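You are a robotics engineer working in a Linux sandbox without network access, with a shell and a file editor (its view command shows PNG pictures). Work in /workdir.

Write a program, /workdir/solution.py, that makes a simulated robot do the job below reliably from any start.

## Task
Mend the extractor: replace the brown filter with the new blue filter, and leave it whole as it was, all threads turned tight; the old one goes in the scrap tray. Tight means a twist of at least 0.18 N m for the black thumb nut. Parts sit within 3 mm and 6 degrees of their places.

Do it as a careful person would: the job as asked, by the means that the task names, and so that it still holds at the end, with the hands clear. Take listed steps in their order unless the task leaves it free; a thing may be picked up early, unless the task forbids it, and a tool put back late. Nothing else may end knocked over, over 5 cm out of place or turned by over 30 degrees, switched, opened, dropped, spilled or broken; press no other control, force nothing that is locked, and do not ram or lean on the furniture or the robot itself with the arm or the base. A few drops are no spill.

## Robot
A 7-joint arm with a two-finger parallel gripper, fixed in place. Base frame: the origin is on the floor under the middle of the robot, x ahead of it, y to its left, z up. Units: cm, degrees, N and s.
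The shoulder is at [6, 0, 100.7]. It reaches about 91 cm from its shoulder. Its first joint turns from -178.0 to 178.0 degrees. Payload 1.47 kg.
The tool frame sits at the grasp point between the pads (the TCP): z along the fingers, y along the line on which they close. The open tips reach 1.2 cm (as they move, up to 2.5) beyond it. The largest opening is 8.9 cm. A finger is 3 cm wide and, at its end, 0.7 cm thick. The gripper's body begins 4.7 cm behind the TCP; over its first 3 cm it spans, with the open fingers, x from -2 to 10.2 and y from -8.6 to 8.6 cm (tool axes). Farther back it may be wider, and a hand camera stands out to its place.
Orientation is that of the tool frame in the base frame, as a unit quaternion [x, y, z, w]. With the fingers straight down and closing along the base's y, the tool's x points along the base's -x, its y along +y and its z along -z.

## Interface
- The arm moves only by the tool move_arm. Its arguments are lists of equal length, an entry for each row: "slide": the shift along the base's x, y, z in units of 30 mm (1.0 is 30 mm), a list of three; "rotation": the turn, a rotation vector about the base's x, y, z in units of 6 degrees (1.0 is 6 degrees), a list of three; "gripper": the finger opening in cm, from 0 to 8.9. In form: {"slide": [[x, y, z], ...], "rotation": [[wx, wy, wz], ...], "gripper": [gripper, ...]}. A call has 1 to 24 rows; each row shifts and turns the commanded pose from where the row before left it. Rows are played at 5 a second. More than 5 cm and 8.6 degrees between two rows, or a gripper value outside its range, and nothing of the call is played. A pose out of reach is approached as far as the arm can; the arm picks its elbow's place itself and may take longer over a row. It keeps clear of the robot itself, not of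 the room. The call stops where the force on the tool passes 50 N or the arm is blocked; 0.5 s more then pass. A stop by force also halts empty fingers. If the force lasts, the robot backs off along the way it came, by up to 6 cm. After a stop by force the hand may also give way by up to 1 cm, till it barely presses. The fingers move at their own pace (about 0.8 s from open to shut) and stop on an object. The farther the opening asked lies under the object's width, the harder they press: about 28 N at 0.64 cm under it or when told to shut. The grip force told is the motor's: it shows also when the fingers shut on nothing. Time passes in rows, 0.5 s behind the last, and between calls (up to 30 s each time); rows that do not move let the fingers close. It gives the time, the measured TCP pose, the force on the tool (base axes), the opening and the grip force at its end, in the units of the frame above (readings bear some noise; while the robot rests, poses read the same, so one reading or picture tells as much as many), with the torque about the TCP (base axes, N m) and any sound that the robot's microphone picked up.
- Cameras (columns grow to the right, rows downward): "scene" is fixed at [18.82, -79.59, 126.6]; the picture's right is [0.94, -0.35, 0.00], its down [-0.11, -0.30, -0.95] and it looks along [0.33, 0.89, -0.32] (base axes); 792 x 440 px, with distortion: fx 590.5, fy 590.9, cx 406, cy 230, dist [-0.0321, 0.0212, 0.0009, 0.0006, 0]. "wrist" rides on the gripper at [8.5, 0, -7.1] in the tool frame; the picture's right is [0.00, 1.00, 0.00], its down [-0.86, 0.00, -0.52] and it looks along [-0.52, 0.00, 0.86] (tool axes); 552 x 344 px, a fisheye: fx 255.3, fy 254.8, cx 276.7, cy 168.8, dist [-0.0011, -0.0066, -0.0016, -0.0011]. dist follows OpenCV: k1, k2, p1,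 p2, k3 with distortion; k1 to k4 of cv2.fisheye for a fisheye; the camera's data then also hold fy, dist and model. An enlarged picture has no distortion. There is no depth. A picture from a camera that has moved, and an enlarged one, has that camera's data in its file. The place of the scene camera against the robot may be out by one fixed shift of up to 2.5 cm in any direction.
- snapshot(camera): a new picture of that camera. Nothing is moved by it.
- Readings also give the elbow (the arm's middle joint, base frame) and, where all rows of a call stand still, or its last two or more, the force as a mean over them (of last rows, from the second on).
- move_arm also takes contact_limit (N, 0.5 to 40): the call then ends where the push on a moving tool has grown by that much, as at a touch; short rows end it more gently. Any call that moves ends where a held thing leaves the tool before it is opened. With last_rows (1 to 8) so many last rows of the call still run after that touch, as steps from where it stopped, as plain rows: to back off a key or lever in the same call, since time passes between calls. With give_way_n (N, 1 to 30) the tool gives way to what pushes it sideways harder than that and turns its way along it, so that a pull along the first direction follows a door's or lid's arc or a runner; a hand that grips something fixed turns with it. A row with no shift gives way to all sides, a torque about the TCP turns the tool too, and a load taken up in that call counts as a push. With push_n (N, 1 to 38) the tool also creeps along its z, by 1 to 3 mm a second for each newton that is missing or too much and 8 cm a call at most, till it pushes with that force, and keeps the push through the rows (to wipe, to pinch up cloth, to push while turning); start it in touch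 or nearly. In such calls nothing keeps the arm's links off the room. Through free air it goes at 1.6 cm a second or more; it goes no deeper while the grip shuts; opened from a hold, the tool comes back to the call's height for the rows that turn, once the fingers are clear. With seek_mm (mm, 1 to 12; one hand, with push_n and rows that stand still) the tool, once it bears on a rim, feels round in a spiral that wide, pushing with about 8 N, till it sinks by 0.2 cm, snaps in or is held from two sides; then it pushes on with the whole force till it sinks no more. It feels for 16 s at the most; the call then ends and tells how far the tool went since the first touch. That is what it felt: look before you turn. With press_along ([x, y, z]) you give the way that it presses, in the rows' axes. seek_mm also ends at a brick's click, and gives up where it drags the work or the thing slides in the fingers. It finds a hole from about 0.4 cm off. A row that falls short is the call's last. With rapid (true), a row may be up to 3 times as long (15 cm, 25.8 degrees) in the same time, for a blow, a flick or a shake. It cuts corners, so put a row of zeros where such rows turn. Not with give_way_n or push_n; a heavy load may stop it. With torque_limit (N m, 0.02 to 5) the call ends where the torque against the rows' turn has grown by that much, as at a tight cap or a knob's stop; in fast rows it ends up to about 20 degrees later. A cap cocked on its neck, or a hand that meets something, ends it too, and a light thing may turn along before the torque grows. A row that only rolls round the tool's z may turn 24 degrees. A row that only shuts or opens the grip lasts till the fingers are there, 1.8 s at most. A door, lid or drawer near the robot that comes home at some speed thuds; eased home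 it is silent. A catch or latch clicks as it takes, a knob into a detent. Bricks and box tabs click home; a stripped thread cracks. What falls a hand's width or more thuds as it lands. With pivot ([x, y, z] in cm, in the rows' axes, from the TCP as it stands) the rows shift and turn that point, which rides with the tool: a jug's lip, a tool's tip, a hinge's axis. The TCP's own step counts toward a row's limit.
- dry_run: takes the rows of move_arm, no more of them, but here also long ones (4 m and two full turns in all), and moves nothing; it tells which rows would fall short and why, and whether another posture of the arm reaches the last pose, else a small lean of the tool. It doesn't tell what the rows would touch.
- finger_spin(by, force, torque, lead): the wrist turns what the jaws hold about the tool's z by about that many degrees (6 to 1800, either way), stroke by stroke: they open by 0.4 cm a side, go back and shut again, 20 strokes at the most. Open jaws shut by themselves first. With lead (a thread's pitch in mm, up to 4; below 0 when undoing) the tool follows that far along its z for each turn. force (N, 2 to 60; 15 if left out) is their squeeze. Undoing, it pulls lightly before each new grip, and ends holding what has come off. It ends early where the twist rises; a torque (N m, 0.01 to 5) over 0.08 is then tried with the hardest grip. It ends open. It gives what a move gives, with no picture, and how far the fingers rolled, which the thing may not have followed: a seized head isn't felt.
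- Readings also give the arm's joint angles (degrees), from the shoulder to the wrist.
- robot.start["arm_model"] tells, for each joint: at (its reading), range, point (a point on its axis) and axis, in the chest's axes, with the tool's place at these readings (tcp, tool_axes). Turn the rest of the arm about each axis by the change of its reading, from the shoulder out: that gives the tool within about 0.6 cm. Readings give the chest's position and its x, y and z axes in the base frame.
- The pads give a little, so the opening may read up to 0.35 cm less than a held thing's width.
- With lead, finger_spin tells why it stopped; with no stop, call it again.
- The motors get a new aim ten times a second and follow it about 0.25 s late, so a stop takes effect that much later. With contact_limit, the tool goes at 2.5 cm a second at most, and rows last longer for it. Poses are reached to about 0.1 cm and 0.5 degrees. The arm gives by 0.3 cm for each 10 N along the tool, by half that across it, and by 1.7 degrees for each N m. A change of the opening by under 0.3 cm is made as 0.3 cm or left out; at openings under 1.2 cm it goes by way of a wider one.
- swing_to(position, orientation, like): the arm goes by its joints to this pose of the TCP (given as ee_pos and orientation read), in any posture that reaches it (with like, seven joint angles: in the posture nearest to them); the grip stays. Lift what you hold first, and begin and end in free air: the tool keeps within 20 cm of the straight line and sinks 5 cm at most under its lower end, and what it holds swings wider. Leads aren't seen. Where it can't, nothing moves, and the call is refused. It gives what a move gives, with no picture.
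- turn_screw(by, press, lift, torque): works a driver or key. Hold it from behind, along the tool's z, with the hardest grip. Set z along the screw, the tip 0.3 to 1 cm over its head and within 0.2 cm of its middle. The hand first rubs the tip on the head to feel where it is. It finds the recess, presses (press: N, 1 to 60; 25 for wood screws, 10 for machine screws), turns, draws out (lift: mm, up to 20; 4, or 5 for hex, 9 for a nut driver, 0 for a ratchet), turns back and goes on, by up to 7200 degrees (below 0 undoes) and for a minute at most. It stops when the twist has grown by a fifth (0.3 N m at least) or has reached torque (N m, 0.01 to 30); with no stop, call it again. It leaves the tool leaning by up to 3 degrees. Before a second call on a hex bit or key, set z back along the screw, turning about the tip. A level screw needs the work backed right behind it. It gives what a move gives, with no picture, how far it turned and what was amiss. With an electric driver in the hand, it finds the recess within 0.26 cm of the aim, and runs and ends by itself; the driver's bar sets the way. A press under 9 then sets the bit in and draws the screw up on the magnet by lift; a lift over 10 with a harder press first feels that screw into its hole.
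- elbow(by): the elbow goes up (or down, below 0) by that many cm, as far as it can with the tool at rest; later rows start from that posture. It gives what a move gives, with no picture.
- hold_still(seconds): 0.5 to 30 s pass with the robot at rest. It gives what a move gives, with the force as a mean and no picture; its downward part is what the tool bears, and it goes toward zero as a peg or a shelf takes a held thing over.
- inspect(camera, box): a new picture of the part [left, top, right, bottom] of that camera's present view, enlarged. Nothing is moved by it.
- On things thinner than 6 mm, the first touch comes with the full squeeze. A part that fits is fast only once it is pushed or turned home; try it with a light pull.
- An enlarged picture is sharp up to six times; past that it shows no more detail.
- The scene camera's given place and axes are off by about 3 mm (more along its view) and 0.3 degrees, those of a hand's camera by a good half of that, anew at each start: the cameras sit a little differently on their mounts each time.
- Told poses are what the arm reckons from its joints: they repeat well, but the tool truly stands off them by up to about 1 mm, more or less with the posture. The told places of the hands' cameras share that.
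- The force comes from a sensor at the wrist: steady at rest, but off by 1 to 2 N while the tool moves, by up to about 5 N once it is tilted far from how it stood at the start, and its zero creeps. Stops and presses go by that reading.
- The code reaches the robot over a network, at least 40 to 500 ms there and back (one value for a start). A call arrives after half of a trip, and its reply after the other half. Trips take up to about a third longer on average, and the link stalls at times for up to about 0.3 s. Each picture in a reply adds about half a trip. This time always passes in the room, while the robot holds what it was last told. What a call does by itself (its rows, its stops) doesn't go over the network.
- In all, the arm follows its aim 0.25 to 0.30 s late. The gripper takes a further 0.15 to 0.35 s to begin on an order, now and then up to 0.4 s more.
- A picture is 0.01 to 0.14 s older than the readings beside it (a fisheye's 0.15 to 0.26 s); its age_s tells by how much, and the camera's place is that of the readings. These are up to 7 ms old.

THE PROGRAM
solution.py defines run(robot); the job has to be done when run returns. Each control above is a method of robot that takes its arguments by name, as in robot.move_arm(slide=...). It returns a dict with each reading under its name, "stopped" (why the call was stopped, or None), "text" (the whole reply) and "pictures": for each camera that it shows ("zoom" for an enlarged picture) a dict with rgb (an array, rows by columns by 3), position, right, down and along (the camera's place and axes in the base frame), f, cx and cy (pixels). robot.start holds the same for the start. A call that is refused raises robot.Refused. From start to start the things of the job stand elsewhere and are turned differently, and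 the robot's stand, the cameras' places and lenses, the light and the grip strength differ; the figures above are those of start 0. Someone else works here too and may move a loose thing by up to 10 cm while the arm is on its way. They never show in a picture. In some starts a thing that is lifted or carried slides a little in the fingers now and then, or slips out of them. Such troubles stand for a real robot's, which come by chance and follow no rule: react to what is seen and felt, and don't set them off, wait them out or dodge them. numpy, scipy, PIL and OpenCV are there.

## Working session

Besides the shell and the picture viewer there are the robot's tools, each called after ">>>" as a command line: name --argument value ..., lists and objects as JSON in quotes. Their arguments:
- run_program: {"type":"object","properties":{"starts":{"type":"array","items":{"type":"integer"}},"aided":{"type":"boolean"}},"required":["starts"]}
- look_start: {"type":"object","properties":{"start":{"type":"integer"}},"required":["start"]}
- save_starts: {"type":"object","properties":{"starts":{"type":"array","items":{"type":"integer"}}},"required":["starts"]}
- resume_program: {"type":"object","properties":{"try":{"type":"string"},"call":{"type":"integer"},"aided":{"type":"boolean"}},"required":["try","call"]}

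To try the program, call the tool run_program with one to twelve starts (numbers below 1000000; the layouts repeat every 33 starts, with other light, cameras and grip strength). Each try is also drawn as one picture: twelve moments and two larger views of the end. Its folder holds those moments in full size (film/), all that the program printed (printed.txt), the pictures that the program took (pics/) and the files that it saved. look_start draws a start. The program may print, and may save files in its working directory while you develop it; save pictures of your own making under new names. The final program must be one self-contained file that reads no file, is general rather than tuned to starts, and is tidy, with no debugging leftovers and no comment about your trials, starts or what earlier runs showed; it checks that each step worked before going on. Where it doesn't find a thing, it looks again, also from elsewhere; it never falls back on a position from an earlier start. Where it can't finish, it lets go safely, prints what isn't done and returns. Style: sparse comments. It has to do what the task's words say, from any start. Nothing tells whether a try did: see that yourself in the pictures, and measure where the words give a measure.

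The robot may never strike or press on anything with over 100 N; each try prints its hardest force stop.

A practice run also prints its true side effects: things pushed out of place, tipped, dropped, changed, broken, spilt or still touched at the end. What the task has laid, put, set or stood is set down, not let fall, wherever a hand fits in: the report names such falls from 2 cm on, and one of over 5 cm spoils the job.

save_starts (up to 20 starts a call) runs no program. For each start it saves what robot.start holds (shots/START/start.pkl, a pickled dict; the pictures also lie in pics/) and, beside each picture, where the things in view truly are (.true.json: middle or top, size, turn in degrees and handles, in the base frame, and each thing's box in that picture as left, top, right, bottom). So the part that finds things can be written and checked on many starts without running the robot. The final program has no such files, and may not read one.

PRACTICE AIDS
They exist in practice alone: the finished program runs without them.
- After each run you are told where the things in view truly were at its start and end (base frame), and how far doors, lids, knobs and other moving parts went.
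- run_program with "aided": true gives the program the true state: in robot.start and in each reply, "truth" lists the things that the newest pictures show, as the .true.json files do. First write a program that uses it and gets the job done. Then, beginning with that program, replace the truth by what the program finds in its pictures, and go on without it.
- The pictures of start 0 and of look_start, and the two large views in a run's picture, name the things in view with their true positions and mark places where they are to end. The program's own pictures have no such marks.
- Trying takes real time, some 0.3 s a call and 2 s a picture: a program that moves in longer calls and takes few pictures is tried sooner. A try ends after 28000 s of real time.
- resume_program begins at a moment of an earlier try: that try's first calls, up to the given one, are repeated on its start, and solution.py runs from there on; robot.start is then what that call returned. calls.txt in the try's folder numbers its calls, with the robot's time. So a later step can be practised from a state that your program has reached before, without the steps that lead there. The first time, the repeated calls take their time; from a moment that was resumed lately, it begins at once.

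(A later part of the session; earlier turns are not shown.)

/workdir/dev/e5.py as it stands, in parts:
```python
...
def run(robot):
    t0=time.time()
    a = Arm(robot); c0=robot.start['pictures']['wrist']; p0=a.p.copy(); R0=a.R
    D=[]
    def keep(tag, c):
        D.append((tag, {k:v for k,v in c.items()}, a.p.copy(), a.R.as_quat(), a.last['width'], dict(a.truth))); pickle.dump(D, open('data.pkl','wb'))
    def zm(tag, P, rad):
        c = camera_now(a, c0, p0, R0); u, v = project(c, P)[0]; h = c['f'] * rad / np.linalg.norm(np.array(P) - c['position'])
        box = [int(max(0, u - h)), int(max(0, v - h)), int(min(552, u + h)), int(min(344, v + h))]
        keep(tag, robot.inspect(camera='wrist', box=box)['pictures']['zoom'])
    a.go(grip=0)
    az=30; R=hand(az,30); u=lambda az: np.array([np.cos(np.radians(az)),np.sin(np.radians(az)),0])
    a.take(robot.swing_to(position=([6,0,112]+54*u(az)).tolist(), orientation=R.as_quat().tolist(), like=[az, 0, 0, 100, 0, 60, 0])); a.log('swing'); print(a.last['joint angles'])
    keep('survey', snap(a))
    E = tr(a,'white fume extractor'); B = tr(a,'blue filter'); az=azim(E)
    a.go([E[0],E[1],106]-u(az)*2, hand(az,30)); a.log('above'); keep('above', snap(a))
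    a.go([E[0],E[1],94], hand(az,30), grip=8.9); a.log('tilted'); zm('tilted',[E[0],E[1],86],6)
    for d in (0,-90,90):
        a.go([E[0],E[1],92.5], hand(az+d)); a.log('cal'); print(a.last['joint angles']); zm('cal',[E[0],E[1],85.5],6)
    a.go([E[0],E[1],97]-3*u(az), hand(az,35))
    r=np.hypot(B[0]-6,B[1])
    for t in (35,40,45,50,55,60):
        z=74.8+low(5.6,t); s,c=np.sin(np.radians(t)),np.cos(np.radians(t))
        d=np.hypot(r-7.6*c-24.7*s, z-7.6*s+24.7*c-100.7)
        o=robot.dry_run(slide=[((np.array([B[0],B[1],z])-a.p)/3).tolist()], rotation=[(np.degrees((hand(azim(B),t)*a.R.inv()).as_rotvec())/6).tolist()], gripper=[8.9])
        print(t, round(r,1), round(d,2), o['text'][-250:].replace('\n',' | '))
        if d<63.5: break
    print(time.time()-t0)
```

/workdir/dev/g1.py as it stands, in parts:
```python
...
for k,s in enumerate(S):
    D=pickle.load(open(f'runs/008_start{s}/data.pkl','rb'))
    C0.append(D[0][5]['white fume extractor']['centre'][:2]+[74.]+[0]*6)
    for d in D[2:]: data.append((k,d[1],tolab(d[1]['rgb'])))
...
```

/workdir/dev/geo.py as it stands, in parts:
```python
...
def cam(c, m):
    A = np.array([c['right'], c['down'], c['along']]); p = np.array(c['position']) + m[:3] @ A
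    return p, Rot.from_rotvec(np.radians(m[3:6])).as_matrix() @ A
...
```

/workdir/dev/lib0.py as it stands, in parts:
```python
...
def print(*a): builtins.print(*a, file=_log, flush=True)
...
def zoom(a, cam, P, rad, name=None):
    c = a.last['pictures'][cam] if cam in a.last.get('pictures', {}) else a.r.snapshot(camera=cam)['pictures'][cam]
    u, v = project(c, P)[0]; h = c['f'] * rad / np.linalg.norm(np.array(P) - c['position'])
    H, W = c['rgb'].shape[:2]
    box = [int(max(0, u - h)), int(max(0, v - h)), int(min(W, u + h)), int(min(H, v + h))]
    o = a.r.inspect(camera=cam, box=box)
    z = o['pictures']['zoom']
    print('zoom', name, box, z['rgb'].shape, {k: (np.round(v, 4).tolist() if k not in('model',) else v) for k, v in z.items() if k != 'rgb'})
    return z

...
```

```bash
cd /workdir; mkdir -p src; cat > src/a_head.py <<'EOF'
"""Swap the fume extractor's brown filter for the blue one. Lengths are in cm, angles in degrees."""
from collections import namedtuple

import cv2
import numpy as np
from scipy.ndimage import distance_transform_edt, gaussian_filter1d, label, maximum_filter
from scipy.optimize import least_squares
from scipy.signal import fftconvolve
from scipy.spatial.transform import Rotation

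# foot and rim bound the outer wall; bite is where the finger tips end; all from the underside.
Part = namedtuple("Part", "name radius height foot rim hole bite hue")
NUT = Part("thumb nut", 1.5, 1.6, 0.4, 1.55, 0.4, 0.5, None)
COVER = Part("cover", 2.89, 1.1, 0.0, 0.8, 0.36, 0.2, None)
FELT = Part("felt filter", 2.79, 1.6, 0.0, 1.6, 0.47, 0.3, 145)
PAPER = Part("paper filter", 2.79, 2.4, 0.0, 2.4, 0.47, 0.35, 55)
BROWN = Part("brown filter", 2.79, 2.6, 0.0, 2.6, 0.47, 0.35, 74)
BLUE = Part("blue filter", 2.79, 2.6, 0.0, 2.6, 0.47, 0.35, 285)

# The extractor and the trays, heights from the bench top.
BODY_HALF, BODY_TOP = 5.8, 5.0
SEAT_RADIUS, SEAT_TOP = 3.385, 5.6
ROD_TOP, PITCH_MM = 14.5, 1.0
TRAY_SIDE, TRAY_RIM, TRAY_FLOOR = 13.4, 2.4, 0.4
USUAL_BENCH = 74.0

SHOULDER = np.array([6.0, 0.0, 100.7])
UP = np.array([0.0, 0.0, 1.0])


class Trouble(Exception):
    """A step did not work out."""


class Slipped(Trouble):
    """The held part has left the fingers."""


def azimuth(point):
    return np.degrees(np.arctan2(point[1] - SHOULDER[1], point[0] - SHOULDER[0]))


def heading(angle):
    return np.array([np.cos(np.radians(angle)), np.sin(np.radians(angle)), 0.0])


def at(point, z):
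    return np.array([point[0], point[1], z])


def apart(a, b):
    return float(np.hypot(a[0] - b[0], a[1] - b[1]))


def turned(degrees):
    return Rotation.from_rotvec(degrees, degrees=True)


def wrapped(angle):
    return (angle + 180) % 360 - 180
EOF
cat > src/b_vision.py <<'EOF'


# ---------------------------------------------------------------- pictures

class Grid:
    """A square of cells in the horizontal plane."""

    def __init__(self, centre, half, step):
        ticks = np.arange(-round(half / step), round(half / step) + 1) * step
        self.step = step
        self.x, self.y = np.meshgrid(centre[0] + ticks, centre[1] + ticks, indexing="ij")

    def away(self, point):
        return np.hypot(self.x - point[0], self.y - point[1])

    def point(self, cell):
        return np.array([self.x[cell], self.y[cell]])

    def read(self, values, points):
        cells = np.rint((points[..., :2] - self.point((0, 0))) / self.step).astype(int)
        cells = cells.clip(0, len(self.x) - 1)
        return values[cells[..., 0], cells[..., 1]]

    def stencil(self, reach):
        """Offsets of the cells around one, as complex numbers."""
        near = Grid((0, 0), reach + 3 * self.step, self.step)
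        return near.x + 1j * near.y

    def peaks(self, score, least, count):
        tops = (score == maximum_filter(score, int(2 / self.step))) & (score > least)
        cells = sorted(zip(*np.nonzero(tops)), key=lambda cell: -score[cell])
        return [(self.point(cell), float(score[cell])) for cell in cells[:count]]


class Camera:
    """A camera as told, with a correction (shift, turn) of its mount."""

    def __init__(self, data, mount):
        self.data = data
        told = np.array([data["right"], data["down"], data["along"]], float)
        self.position = np.asarray(data["position"], float) + mount[:3] @ told
        self.axes = turned(mount[3:]).as_matrix() @ told

    def project(self, points):
        x, y, z = np.moveaxis((points - self.position) @ self.axes.T, -1, 0)
        data = self.data
        if data.get("model") == "fisheye":
            off = np.hypot(x, y) + 1e-9
            angle = np.minimum(np.arctan2(off, z), 1.5)
            scale = angle * np.polyval([*data["dist"][::-1], 1], angle ** 2) / off
        else:
            scale = 1 / np.maximum(z, 1e-3)
        return np.stack([data["f"] * x * scale + data["cx"],
                         data.get("fy", data["f"]) * y * scale + data["cy"]], -1)

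    def scale(self, point):
        """Pixels to a centimetre."""
        a, b = self.project(np.array([point, point + 0.1 * self.axes[0]]))
        return max(np.linalg.norm(a - b) / 0.1, 1e-3)


class View(Camera):
    def __init__(self, data, mount):
        super().__init__(data, mount)
        self.lab = cv2.cvtColor(np.asarray(data["rgb"], np.float32) / 255, cv2.COLOR_RGB2Lab)

    def shows(self, pixels):
        height, width = self.lab.shape[:2]
        u, v = pixels[..., 0], pixels[..., 1]
        inside = (u > 2) & (v > 2) & (u < width - 3) & (v < height - 3)
        if self.data.get("model") == "fisheye":
            inside &= np.hypot(u - self.data["cx"], v - self.data["cy"]) < 0.48 * width
        return inside

    def sample(self, pixels, image=None):
        pixels = pixels.astype(np.float32)
        return cv2.remap(self.lab if image is None else image, pixels[..., 0], pixels[..., 1],
                         cv2.INTER_LINEAR, borderMode=cv2.BORDER_REPLICATE)

    def flat(self, grid, z):
        """The picture as seen from straight above on the plane z, and where it is valid."""
        points = np.stack([grid.x, grid.y, np.full_like(grid.x, z)], -1)
        pixels = self.project(points)
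        blur = max(0.4 * grid.step * self.scale(points.mean((0, 1))), 0.5)
        return self.sample(pixels, cv2.GaussianBlur(self.lab, (0, 0), blur)), self.shows(pixels)


def slopes(lab):
    along_x, along_y = np.gradient(cv2.GaussianBlur(lab, (0, 0), 0.7), axis=(0, 1))
    return along_x + 1j * along_y


def edge_field(lab, valid):
    """Edge directions at twice their angle; the size tends to 1 for any clear edge."""
    slope = slopes(lab)
    return valid * (slope ** 2).sum(-1) / ((abs(slope) ** 2).sum(-1) + 1.5 ** 2)


def correlate(image, kernel):
    return fftconvolve(image, np.conj(kernel[::-1, ::-1]) / abs(kernel).sum(), "same").real


def ring_score(grid, field, radius):
    cells = grid.stencil(radius)
    band = np.exp(-0.5 * ((abs(cells) - radius) / (0.6 * grid.step)) ** 2)
    return correlate(field, band * np.exp(2j * np.angle(cells)))


def square_score(grid, field, half):
    best = -1
    for yaw in np.radians(np.arange(0, 90, 6)):
        cells = grid.stencil(1.42 * half) * np.exp(-1j * yaw)
        x, y = abs(cells.real), abs(cells.imag)
        band = np.exp(-0.5 * ((np.maximum(x, y) - half) / (0.7 * grid.step)) ** 2)
        best = np.maximum(best, correlate(field, band * np.sign(x - y) * np.exp(2j * yaw)))
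    return best


def band_mean(grid, image, inner, outer):
    reach = abs(grid.stencil(outer))
    return correlate(image, ((reach >= inner) & (reach <= outer)).astype(float))


def likeness(part, face, around):
    """How well a face colour (L, a, b) suits the part, from 0 to 1."""
    light, a, b = face
    chroma = np.hypot(a, b) / (light + 16)
    if part.hue is not None:
        off = wrapped(np.degrees(np.arctan2(b, a)) - part.hue)
        return np.clip((chroma - 0.25) / 0.15, 0, 1) * np.exp(-0.5 * (off / 18) ** 2)
    grey = np.clip((0.32 - chroma) / 0.1, 0, 1)
    return grey * np.clip((0.85 - light / around) / 0.15, 0, 1) if part is NUT else grey


def find_part(view, part, grid, floor):
    """Likely places of a part that lies flat at the height floor, the best first."""
    lab, valid = view.flat(grid, floor + part.rim)
    face = [band_mean(grid, lab[..., k], 0.6, part.radius - 0.4) for k in range(3)]
    around = band_mean(grid, lab[..., 0], part.radius + 1, part.radius + 2) + 1
    score = ring_score(grid, edge_field(lab, valid), part.radius) * likeness(part, face, around)
    return grid.peaks(score, 0.3, 3)


def layers(stack):
    """Each part on the rod with the height of its underside."""
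    return list(zip(stack, SEAT_TOP + np.cumsum([0] + [part.height for part in stack])))


def find_extractor(view, grid, bench, stack):
    lab, valid = view.flat(grid, bench + BODY_TOP)
    field = edge_field(lab, valid)
    body = band_mean(grid, lab[..., 0], SEAT_RADIUS + 0.4, BODY_HALF - 0.4)
    middle = band_mean(grid, lab[..., 0], 0, SEAT_RADIUS)
    scores = [ring_score(grid, field, SEAT_RADIUS), square_score(grid, field, BODY_HALF - 0.1)]
    for part, level in layers(stack)[-2:]:
        field = edge_field(*view.flat(grid, bench + level + part.rim))
        scores.append(ring_score(grid, field, part.radius))
    return grid.peaks(np.mean(scores, 0) * np.clip((body - middle) / 10, 0, 1), 0.25, 3)


def find_tray(view, grid, bench):
    """The middle of the red tray, if the picture shows all four of its sides."""
    lab, valid = view.flat(grid, bench + TRAY_RIM)
    hue = np.degrees(np.arctan2(lab[..., 2], lab[..., 1]))
    red = valid & (lab[..., 1] > 0.3 * (lab[..., 0] + 16)) & (abs(hue - 28) < 17)
    red = cv2.morphologyEx(red.astype(np.uint8), cv2.MORPH_CLOSE, np.ones((3, 3), np.uint8))
    patches, count = label(red)
    for k in range(1, count + 1):
        cells = np.stack([grid.x[patches == k], grid.y[patches == k]], -1).astype(np.float32)
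        if len(cells) * grid.step ** 2 > 0.45 * TRAY_SIDE ** 2:
            middle, sides, _ = cv2.minAreaRect(cells)
            if TRAY_SIDE - 1.4 < min(sides) and max(sides) < TRAY_SIDE + 2.2:
                return np.array(middle)
    return None


def bare_bench(view, grid, bench, near):
    """Cells that show plain bench top; its colour is taken from the surroundings of near."""
    lab, valid = view.flat(grid, bench)
    light = cv2.GaussianBlur(lab[..., 0], (0, 0), 0.7) + 16
    tint = cv2.GaussianBlur(lab[..., 1:], (0, 0), 0.7) / light[..., None]
    plain = valid & (np.linalg.norm(slopes(lab), axis=-1) < 0.035 * light)
    sample = plain & (grid.away(near) < 25) & (light > 45) & (np.linalg.norm(tint, axis=-1) < 0.22)
    if sample.sum() * grid.step ** 2 < 200:
        return np.zeros_like(plain)
    plain &= np.linalg.norm(tint - np.median(tint[sample], 0), axis=-1) < 0.07
    patches, _ = label(plain & (light > 0.55 * np.median(light[sample])))
    return (patches > 0) & (np.bincount(patches.ravel())[patches] * grid.step ** 2 > 220)


# ---------------------------------------------------------------- fitting round outlines

# An edge is (radius, height, kind); a solid (radius, from, to) may hide it.
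Shape = namedtuple("Shape", "edges solids")
Fit = namedtuple("Fit", "point axis support")


def part_shape(part, with_foot=True):
    edges = [(part.radius, part.rim, "rim"), (part.hole, part.height, "hole")]
    return Shape(edges + [(part.radius, part.foot, "foot")] * with_foot, [])


def extractor_shape(stack):
    edges = [(SEAT_RADIUS, BODY_TOP, "foot"), (SEAT_RADIUS, SEAT_TOP, "rim")]
    solids = [(part.radius, level + part.foot, level + part.rim) for part, level in layers(stack)]
    edges += [(part.radius, level + part.rim, "rim") for part, level in layers(stack) if part is NUT]
    return Shape(edges, solids)


def placed(pose, points):
    """pose is x, y, z and the lean about x and y."""
    return pose[:3] + turned([pose[3], pose[4], 0]).apply(points)


def outline(shape, pose, eye):
    """The visible points of the shape's edges and their tangents, in its own frame."""
    eye = turned([pose[3], pose[4], 0]).inv().apply(eye - pose[:3])
    points, tangents = [], []
    for radius, height, kind in shape.edges:
        spin = np.exp(2j * np.pi * np.linspace(0, 1, 24 if kind == "hole" else 96, endpoint=False))
        ring = np.stack([radius * spin.real, radius * spin.imag, np.full(len(spin), height)], -1)
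        facing = spin.real * eye[0] + spin.imag * eye[1] - radius
        seen = {"rim": facing < 0.3, "foot": facing > 0.3, "hole": np.isfinite(facing)}[kind]
        for wide, low, high in shape.solids:
            for z in np.linspace(low, high, 4):
                if z > height + 0.1:
                    cut = ring + (eye - ring) * (z - height) / (eye[2] - height)
                    seen &= np.hypot(cut[:, 0], cut[:, 1]) > wide + 0.15
        points.append(ring[seen])
        tangents.append(np.stack([-spin.imag, spin.real, 0 * spin.real], -1)[seen])
    return np.vstack(points), np.vstack(tangents)


def match_edges(view, camera, shape, pose, window):
    """Pairs outline points with the edges within window of them; also tells the share met."""
    points, tangents = outline(shape, pose, camera.position)
    pixels = camera.project(placed(pose, points))
    along = camera.project(placed(pose, points + 0.01 * tangents)) - pixels
    along /= np.linalg.norm(along, axis=1, keepdims=True) + 1e-9
    across = along[:, ::-1] * [1, -1]
    if not len(points):
        return points, pixels, across, 0.0
    scale = camera.scale(placed(pose, points).mean(0))
    reach = np.clip(window * scale, 1.5, 60)
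    steps = np.arange(-reach - 3, reach + 3, 0.5)
    line = pixels[:, None] + steps[:, None] * across[:, None]
    profile = np.mean([view.sample(line + k * along[:, None]) for k in range(-2, 3)], 0)
    strength = 2 * np.linalg.norm(gaussian_filter1d(profile, 1.8, axis=1, order=1), axis=-1)
    peak = (strength >= np.roll(strength, 1, 1)) & (strength >= np.roll(strength, -1, 1))
    merit = (peak & (abs(steps) <= reach)) * np.sqrt(strength) * np.exp(-0.5 * (steps / reach) ** 2)
    rows, best = np.arange(len(points)), merit.argmax(1).clip(1, len(steps) - 2)
    before, top, after = (strength[rows, best + k] for k in (-1, 0, 1))
    offset = steps[best] + 0.25 * (before - after) / np.minimum(before - 2 * top + after, -1e-6)
    found = (merit[rows, best] > 0) & (top > 0.7) & view.shows(pixels)
    support = np.mean(found & (abs(offset) < max(0.04 * scale, 1.0)))
    return points[found], (pixels + offset[:, None] * across)[found], across[found], support


def edge_errors(camera, pose, match):
    points, pixels, across, _ = match
    if not len(points):
        return np.zeros(0)
    return ((camera.project(placed(pose, points)) - pixels) * across).sum(1)


def fit_shape(view, shape, point, spread, axis=UP):
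    """Refines a place; spread is how far each of the pose's five numbers is expected to be off."""
    lean = np.cross(UP, axis)[:2] / np.sinc(np.arccos(min(axis[2], 1.0)) / np.pi)
    guess = np.r_[point, np.degrees(lean)]
    pose = guess
    for window in (0.3, 0.18, 0.1, 0.06):
        match = match_edges(view, view, shape, pose, window)
        soft = max(0.2 * window * view.scale(pose[:3]), 0.5)

        def errors(x):
            off = edge_errors(view, x, match)
            return np.r_[0.5 * off / np.sqrt(1 + (off / soft) ** 2), (x - guess) / spread]

        pose = least_squares(errors, pose, x_scale=[1, 1, 1, 20, 20], max_nfev=12).x
    support = match_edges(view, view, shape, pose, 0.06)[3]
    return Fit(pose[:3], turned([pose[3], pose[4], 0]).apply(UP), support)


def fit_mount(views, shape, point):
    """From several views of one upright shape: its place, the camera mount and the worst support."""
    guess = np.r_[point, np.zeros(6)]
    spread = np.array([2, 2, 0.5, 0.15, 0.15, 0.3, 0.17, 0.17, 0.17])
    best = guess
    for window in (0.5, 0.4, 0.25, 0.12, 0.08, 0.08):
        pose = np.r_[best[:3], 0, 0]
        matches = [match_edges(v, Camera(v.data, best[3:]), shape, pose, window) for v in views]
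        soft = 20 * window

        def errors(x):
            off = np.concatenate([edge_errors(Camera(v.data, x[3:]), np.r_[x[:3], 0, 0], match)
                                  for v, match in zip(views, matches)])
            return np.r_[0.15 * off / np.sqrt(1 + (off / soft) ** 2), (x - guess) / spread]

        best = least_squares(errors, best, max_nfev=12).x
    return best[:3], best[3:], min(match[3] for match in matches)


def face_likeness(view, part, fit):
    spin = np.exp(2j * np.pi * np.linspace(0, 1, 32, endpoint=False))
    side = np.cross(fit.axis, [1, 0, 0])
    side /= np.linalg.norm(side)
    ring = spin.real[:, None] * side + spin.imag[:, None] * np.cross(fit.axis, side)
    top = fit.point + part.height * fit.axis
    face, around = view.sample(view.project(top + np.array([0.65 * ring, 1.8 * ring]) * part.radius))
    return float(likeness(part, np.median(face, 0), np.percentile(around[:, 0], 80) + 1))
EOF
cat > dev/vis.py <<'EOF'
import pickle, json, glob, sys, time
from PIL import Image
exec(open('/workdir/src/a_head.py').read()+open('/workdir/src/b_vision.py').read())
np.set_printoptions(precision=2,suppress=True,linewidth=170)
Z=np.zeros(6); FULL=[BROWN,PAPER,FELT,COVER,NUT]
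def load(f):
    c=json.load(open(f[:-4]+'.json')); c['rgb']=np.array(Image.open(f).convert('RGB')); return c
def overlay(view, shape, fit, k=1):
    im=cv2.resize(view.data['rgb'],None,fx=k,fy=k,interpolation=cv2.INTER_CUBIC)
    lean=np.degrees(np.cross(UP,fit.axis)[:2]/np.sinc(np.arccos(min(fit.axis[2],1))/np.pi)); pose=np.r_[fit.point,lean]
    for u,v in view.project(placed(pose,outline(shape,pose,view.position)[0])):
        cv2.circle(im,(int(round((u+.5)*k-.5)),int(round((v+.5)*k-.5))),1,(255,0,255),-1)
    return im
def sheet(ims,n,out='/workdir/v/a.png',s=1):
    h=max(i.shape[0] for i in ims); w=max(i.shape[1] for i in ims); o=np.zeros((h*((len(ims)+n-1)//n),w*n,3),np.uint8)
    for j,i in enumerate(ims): o[j//n*h:j//n*h+i.shape[0], j%n*w:j%n*w+i.shape[1]]=i
    Image.fromarray(cv2.resize(o,None,fx=s,fy=s,interpolation=cv2.INTER_AREA)).save(out)
def tilt(f): return round(float(np.degrees(np.arccos(min(1,f.axis[2])))),1)
EOF
cat > dev/t1.py <<'EOF'
exec(open('dev/vis.py').read())
ims=[]
for s in (1,8,14,20,29,31):
    D=pickle.load(open(f'runs/008_start{s}/data.pkl','rb')); T=D[0][5]
    E=np.array(T['white fume extractor']['centre'][:2]); B=np.array(T['blue filter']['centre'][:2]); S=np.array(T['scrap tray'].get('top',T['scrap tray'].get('centre'))[:2])
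    st=pickle.load(open(f'shots/{s}/start.pkl','rb'))['pictures']['wrist']
    free=0; G=Grid(E,55,.5)
    for c in (st,D[0][1],D[1][1]):
        v=View(c,Z); t=time.time(); g=Grid((50,25),55,.3)
        e=find_extractor(v,g,74,FULL); t1=time.time()-t
        b=find_part(v,BLUE,g,74.4); tr=find_tray(v,Grid((50,25),55,.4),74)
        print(s,'E',[(p-E,round(q,2)) for p,q in e],'B',[(p-B,round(q,2)) for p,q in b],'S',None if tr is None else tr-S, round(t1,1))
        free=free+bare_bench(v,G,74,E)
    ims.append(np.repeat((np.minimum(free,1)*120+free*45).astype(np.uint8)[::-1,::-1,None],3,2))
    views=[View(d[1],Z) for d in D[2:]]
    e=find_extractor(views[0],Grid(E+.7,9,.15),74,FULL); t=time.time()
    p,m,q=fit_mount(views,extractor_shape(FULL),at(e[0][0],74)); print('   cal',e[0][0]-E,round(e[0][1],2),p-at(E,74),m,q,round(time.time()-t,1))
    for d in D[2:]:
        f=fit_shape(View(d[1],m),extractor_shape(FULL),p+[.1,.1,0],np.array([1,1,.01,.01,.01])); print('       ',f.point-p,round(f.support,2),end='')
    print()
sheet(ims,6,s=1.2)
EOF
python3 dev/t1.py
```

```text
1 E [(array([-0.4, -0.1]), 0.42), (array([15.2, -9.1]), 0.29), (array([35.3, -6.4]), 0.29)] B [(array([0. , 0.1]), 0.97)] S [-0.4  -0.08] 0.5
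1 E [(array([ 0.2, -0.1]), 0.8), (array([25.7, -0.7]), 0.4), (array([14. ,  1.7]), 0.34)] B [(array([0. , 0.1]), 0.96)] S [0.03 0.22] 0.4
1 E [(array([0.2, 0.2]), 0.72), (array([-5.8, 17.3]), 0.39), (array([ 13.7, -10. ]), 0.36)] B [(array([0. , 0.1]), 0.97)] S [0.01 0.18] 0.4
   cal [-0.05 -0.05] 0.68 [ 0.1   0.02 -0.04] [-0.06 -0.07  0.48 -0.04  0.02 -0.01] 0.4351851851851852 0.2
        [-0.01 -0.01 -0.  ] 1.0        [ 0.01  0.03 -0.  ] 0.89        [-0.04 -0.07 -0.  ] 0.88        [0.01 0.   0.  ] 0.9
8 E [(array([ 8. , 22.1]), 0.31), (array([-0.1, -0.4]), 0.3)] B [(array([ 0. , -0.3]), 0.88), (array([-2.1, -0.3]), 0.51)] S None 0.5
8 E [(array([13.4, 17.9]), 0.34), (array([ 46.1, -20.5]), 0.3), (array([ 35.9, -26.8]), 0.28)] B [(array([0. , 0.3]), 0.98)] S [0.08 0.44] 0.5
8 E [(array([-0.1,  0.2]), 0.66), (array([ 9.2, 16.1]), 0.37), (array([ 33.8, -27.1]), 0.27)] B [(array([0. , 0.3]), 0.97)] S [-0.16  0.52] 0.5
   cal [-0.05 -0.05] 0.69 [ 0.01 -0.11  0.08] [ 0.13 -0.01  0.07  0.   -0.03 -0.01] 0.8317757009345794 0.3
        [ 0.01 -0.01 -0.  ] 0.99        [0.01 0.   0.  ] 0.87        [-0.    0.01  0.  ] 0.93        [-0.02 -0.   -0.  ] 0.89
14 E [(array([-0.7, -0.6]), 0.57), (array([-10. ,  -0.6]), 0.33)] B [(array([-0.2, -1. ]), 0.95)] S [-1.16 -0.28] 0.4
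14 E [(array([-0.4,  0.3]), 0.74)] B [(array([0.1, 0.2]), 0.96), (array([ 0.1, -1.6]), 0.51)] S [-0.18  0.59] 0.3
14 E [(array([-0.1,  0.6]), 0.65), (array([24.5, -6.3]), 0.37), (array([14.3,  5.4]), 0.31)] B [(array([0.1, 0.8]), 0.96)] S None 0.4
   cal [-0.05  0.25] 0.67 [-0.05  0.08 -0.07] [ 0.18 -0.05 -0.18 -0.02 -0.06  0.02] 0.23148148148148148 0.4
        [-0. -0.  0.] 0.96        [-0.08 -0.03 -0.  ] 0.52        [-0.03  0.13  0.  ] 0.9        [ 0.   -0.01  0.  ] 0.93
20 E [(array([-0.3, -0.5]), 0.64), (array([ 16.8, -20. ]), 0.29), (array([-9., -2.]), 0.28)] B [(array([-0.1, -0.5]), 0.96)] S [-0.5  -0.19] 0.3
20 E [(array([0. , 0.1]), 0.76), (array([-3.9, 25.6]), 0.39), (array([ 27.9, -12.5]), 0.31)] B [(array([-0.1,  0.1]), 0.97)] S [0.09 0.59] 0.3
20 E [(array([0. , 0.1]), 0.66), (array([ 27.9, -11.6]), 0.35), (array([-2.4, 22.6]), 0.35)] B [(array([ 0.2, -0.2]), 0.97)] S [0.02 0.44] 0.3
   cal [0.1  0.25] 0.71 [ 0.06 -0.03 -0.14] [ 0.14 -0.01 -0.06 -0.01 -0.05  0.02] 0.5051546391752577 0.3
        [ 0.01  0.07 -0.  ] 0.9        [-0.01  0.   -0.  ] 0.94        [ 0.01 -0.01  0.  ] 0.89        [0.01 0.   0.  ] 0.93
29 E [(array([-0.2, -0.3]), 0.63), (array([18.7, -3.6]), 0.28), (array([-8. ,  5.1]), 0.28)] B [] S None 0.4
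29 E [(array([-0.5,  0.3]), 0.71), (array([ 27.1, -10.2]), 0.35), (array([14.2, -8.7]), 0.32)] B [(array([-0.1,  0.2]), 0.97)] S [-0.2  0.4] 0.5
29 E [(array([-0.2,  0. ]), 0.71), (array([13.6, -8.7]), 0.36), (array([ 24.7, -10.5]), 0.34)] B [(array([-0.1,  0.2]), 0.97)] S [-0.2  0.4] 0.3
   cal [-0.2  -0.05] 0.71 [ 0.08 -0.12  0.04] [ 0.11 -0.19  0.01 -0.1  -0.06 -0.  ] 0.1588785046728972 0.3
        [-0.  0. -0.] 0.95        [ 0.02 -0.   -0.  ] 0.9        [0.08 0.1  0.  ] 0.27        [0.02 0.01 0.  ] 0.72
31 E [(array([-0.4, -0.4]), 0.65), (array([ -6.1, -10. ]), 0.33), (array([41.6, 17.6]), 0.28)] B [(array([-0.8,  0.3]), 0.48)] S [-0.9 -0.4] 0.3
31 E [(array([ 0.2, -0.1]), 0.66), (array([3.5, 9.8]), 0.34), (array([ 32.3, -30.4]), 0.33)] B [(array([0.1, 0.3]), 0.97)] S [0.3 0.4] 0.3
31 E [(array([0.2, 0.2]), 0.67), (array([ 4.1, 12.8]), 0.38), (array([ 39.5, -10.3]), 0.25)] B [(array([0.1, 0.3]), 0.97)] S [0.01 0.86] 0.3
   cal [0.1 0.1] 0.7 [ 0.    0.02 -0.  ] [-0.06  0.06 -0.1   0.03  0.01  0.  ] 0.5887850467289719 0.2
        [0. 0. 0.] 1.0        [0. 0. 0.] 0.9        [-0.   -0.01 -0.  ] 0.9        [ 0.05 -0.05  0.  ] 0.64
```

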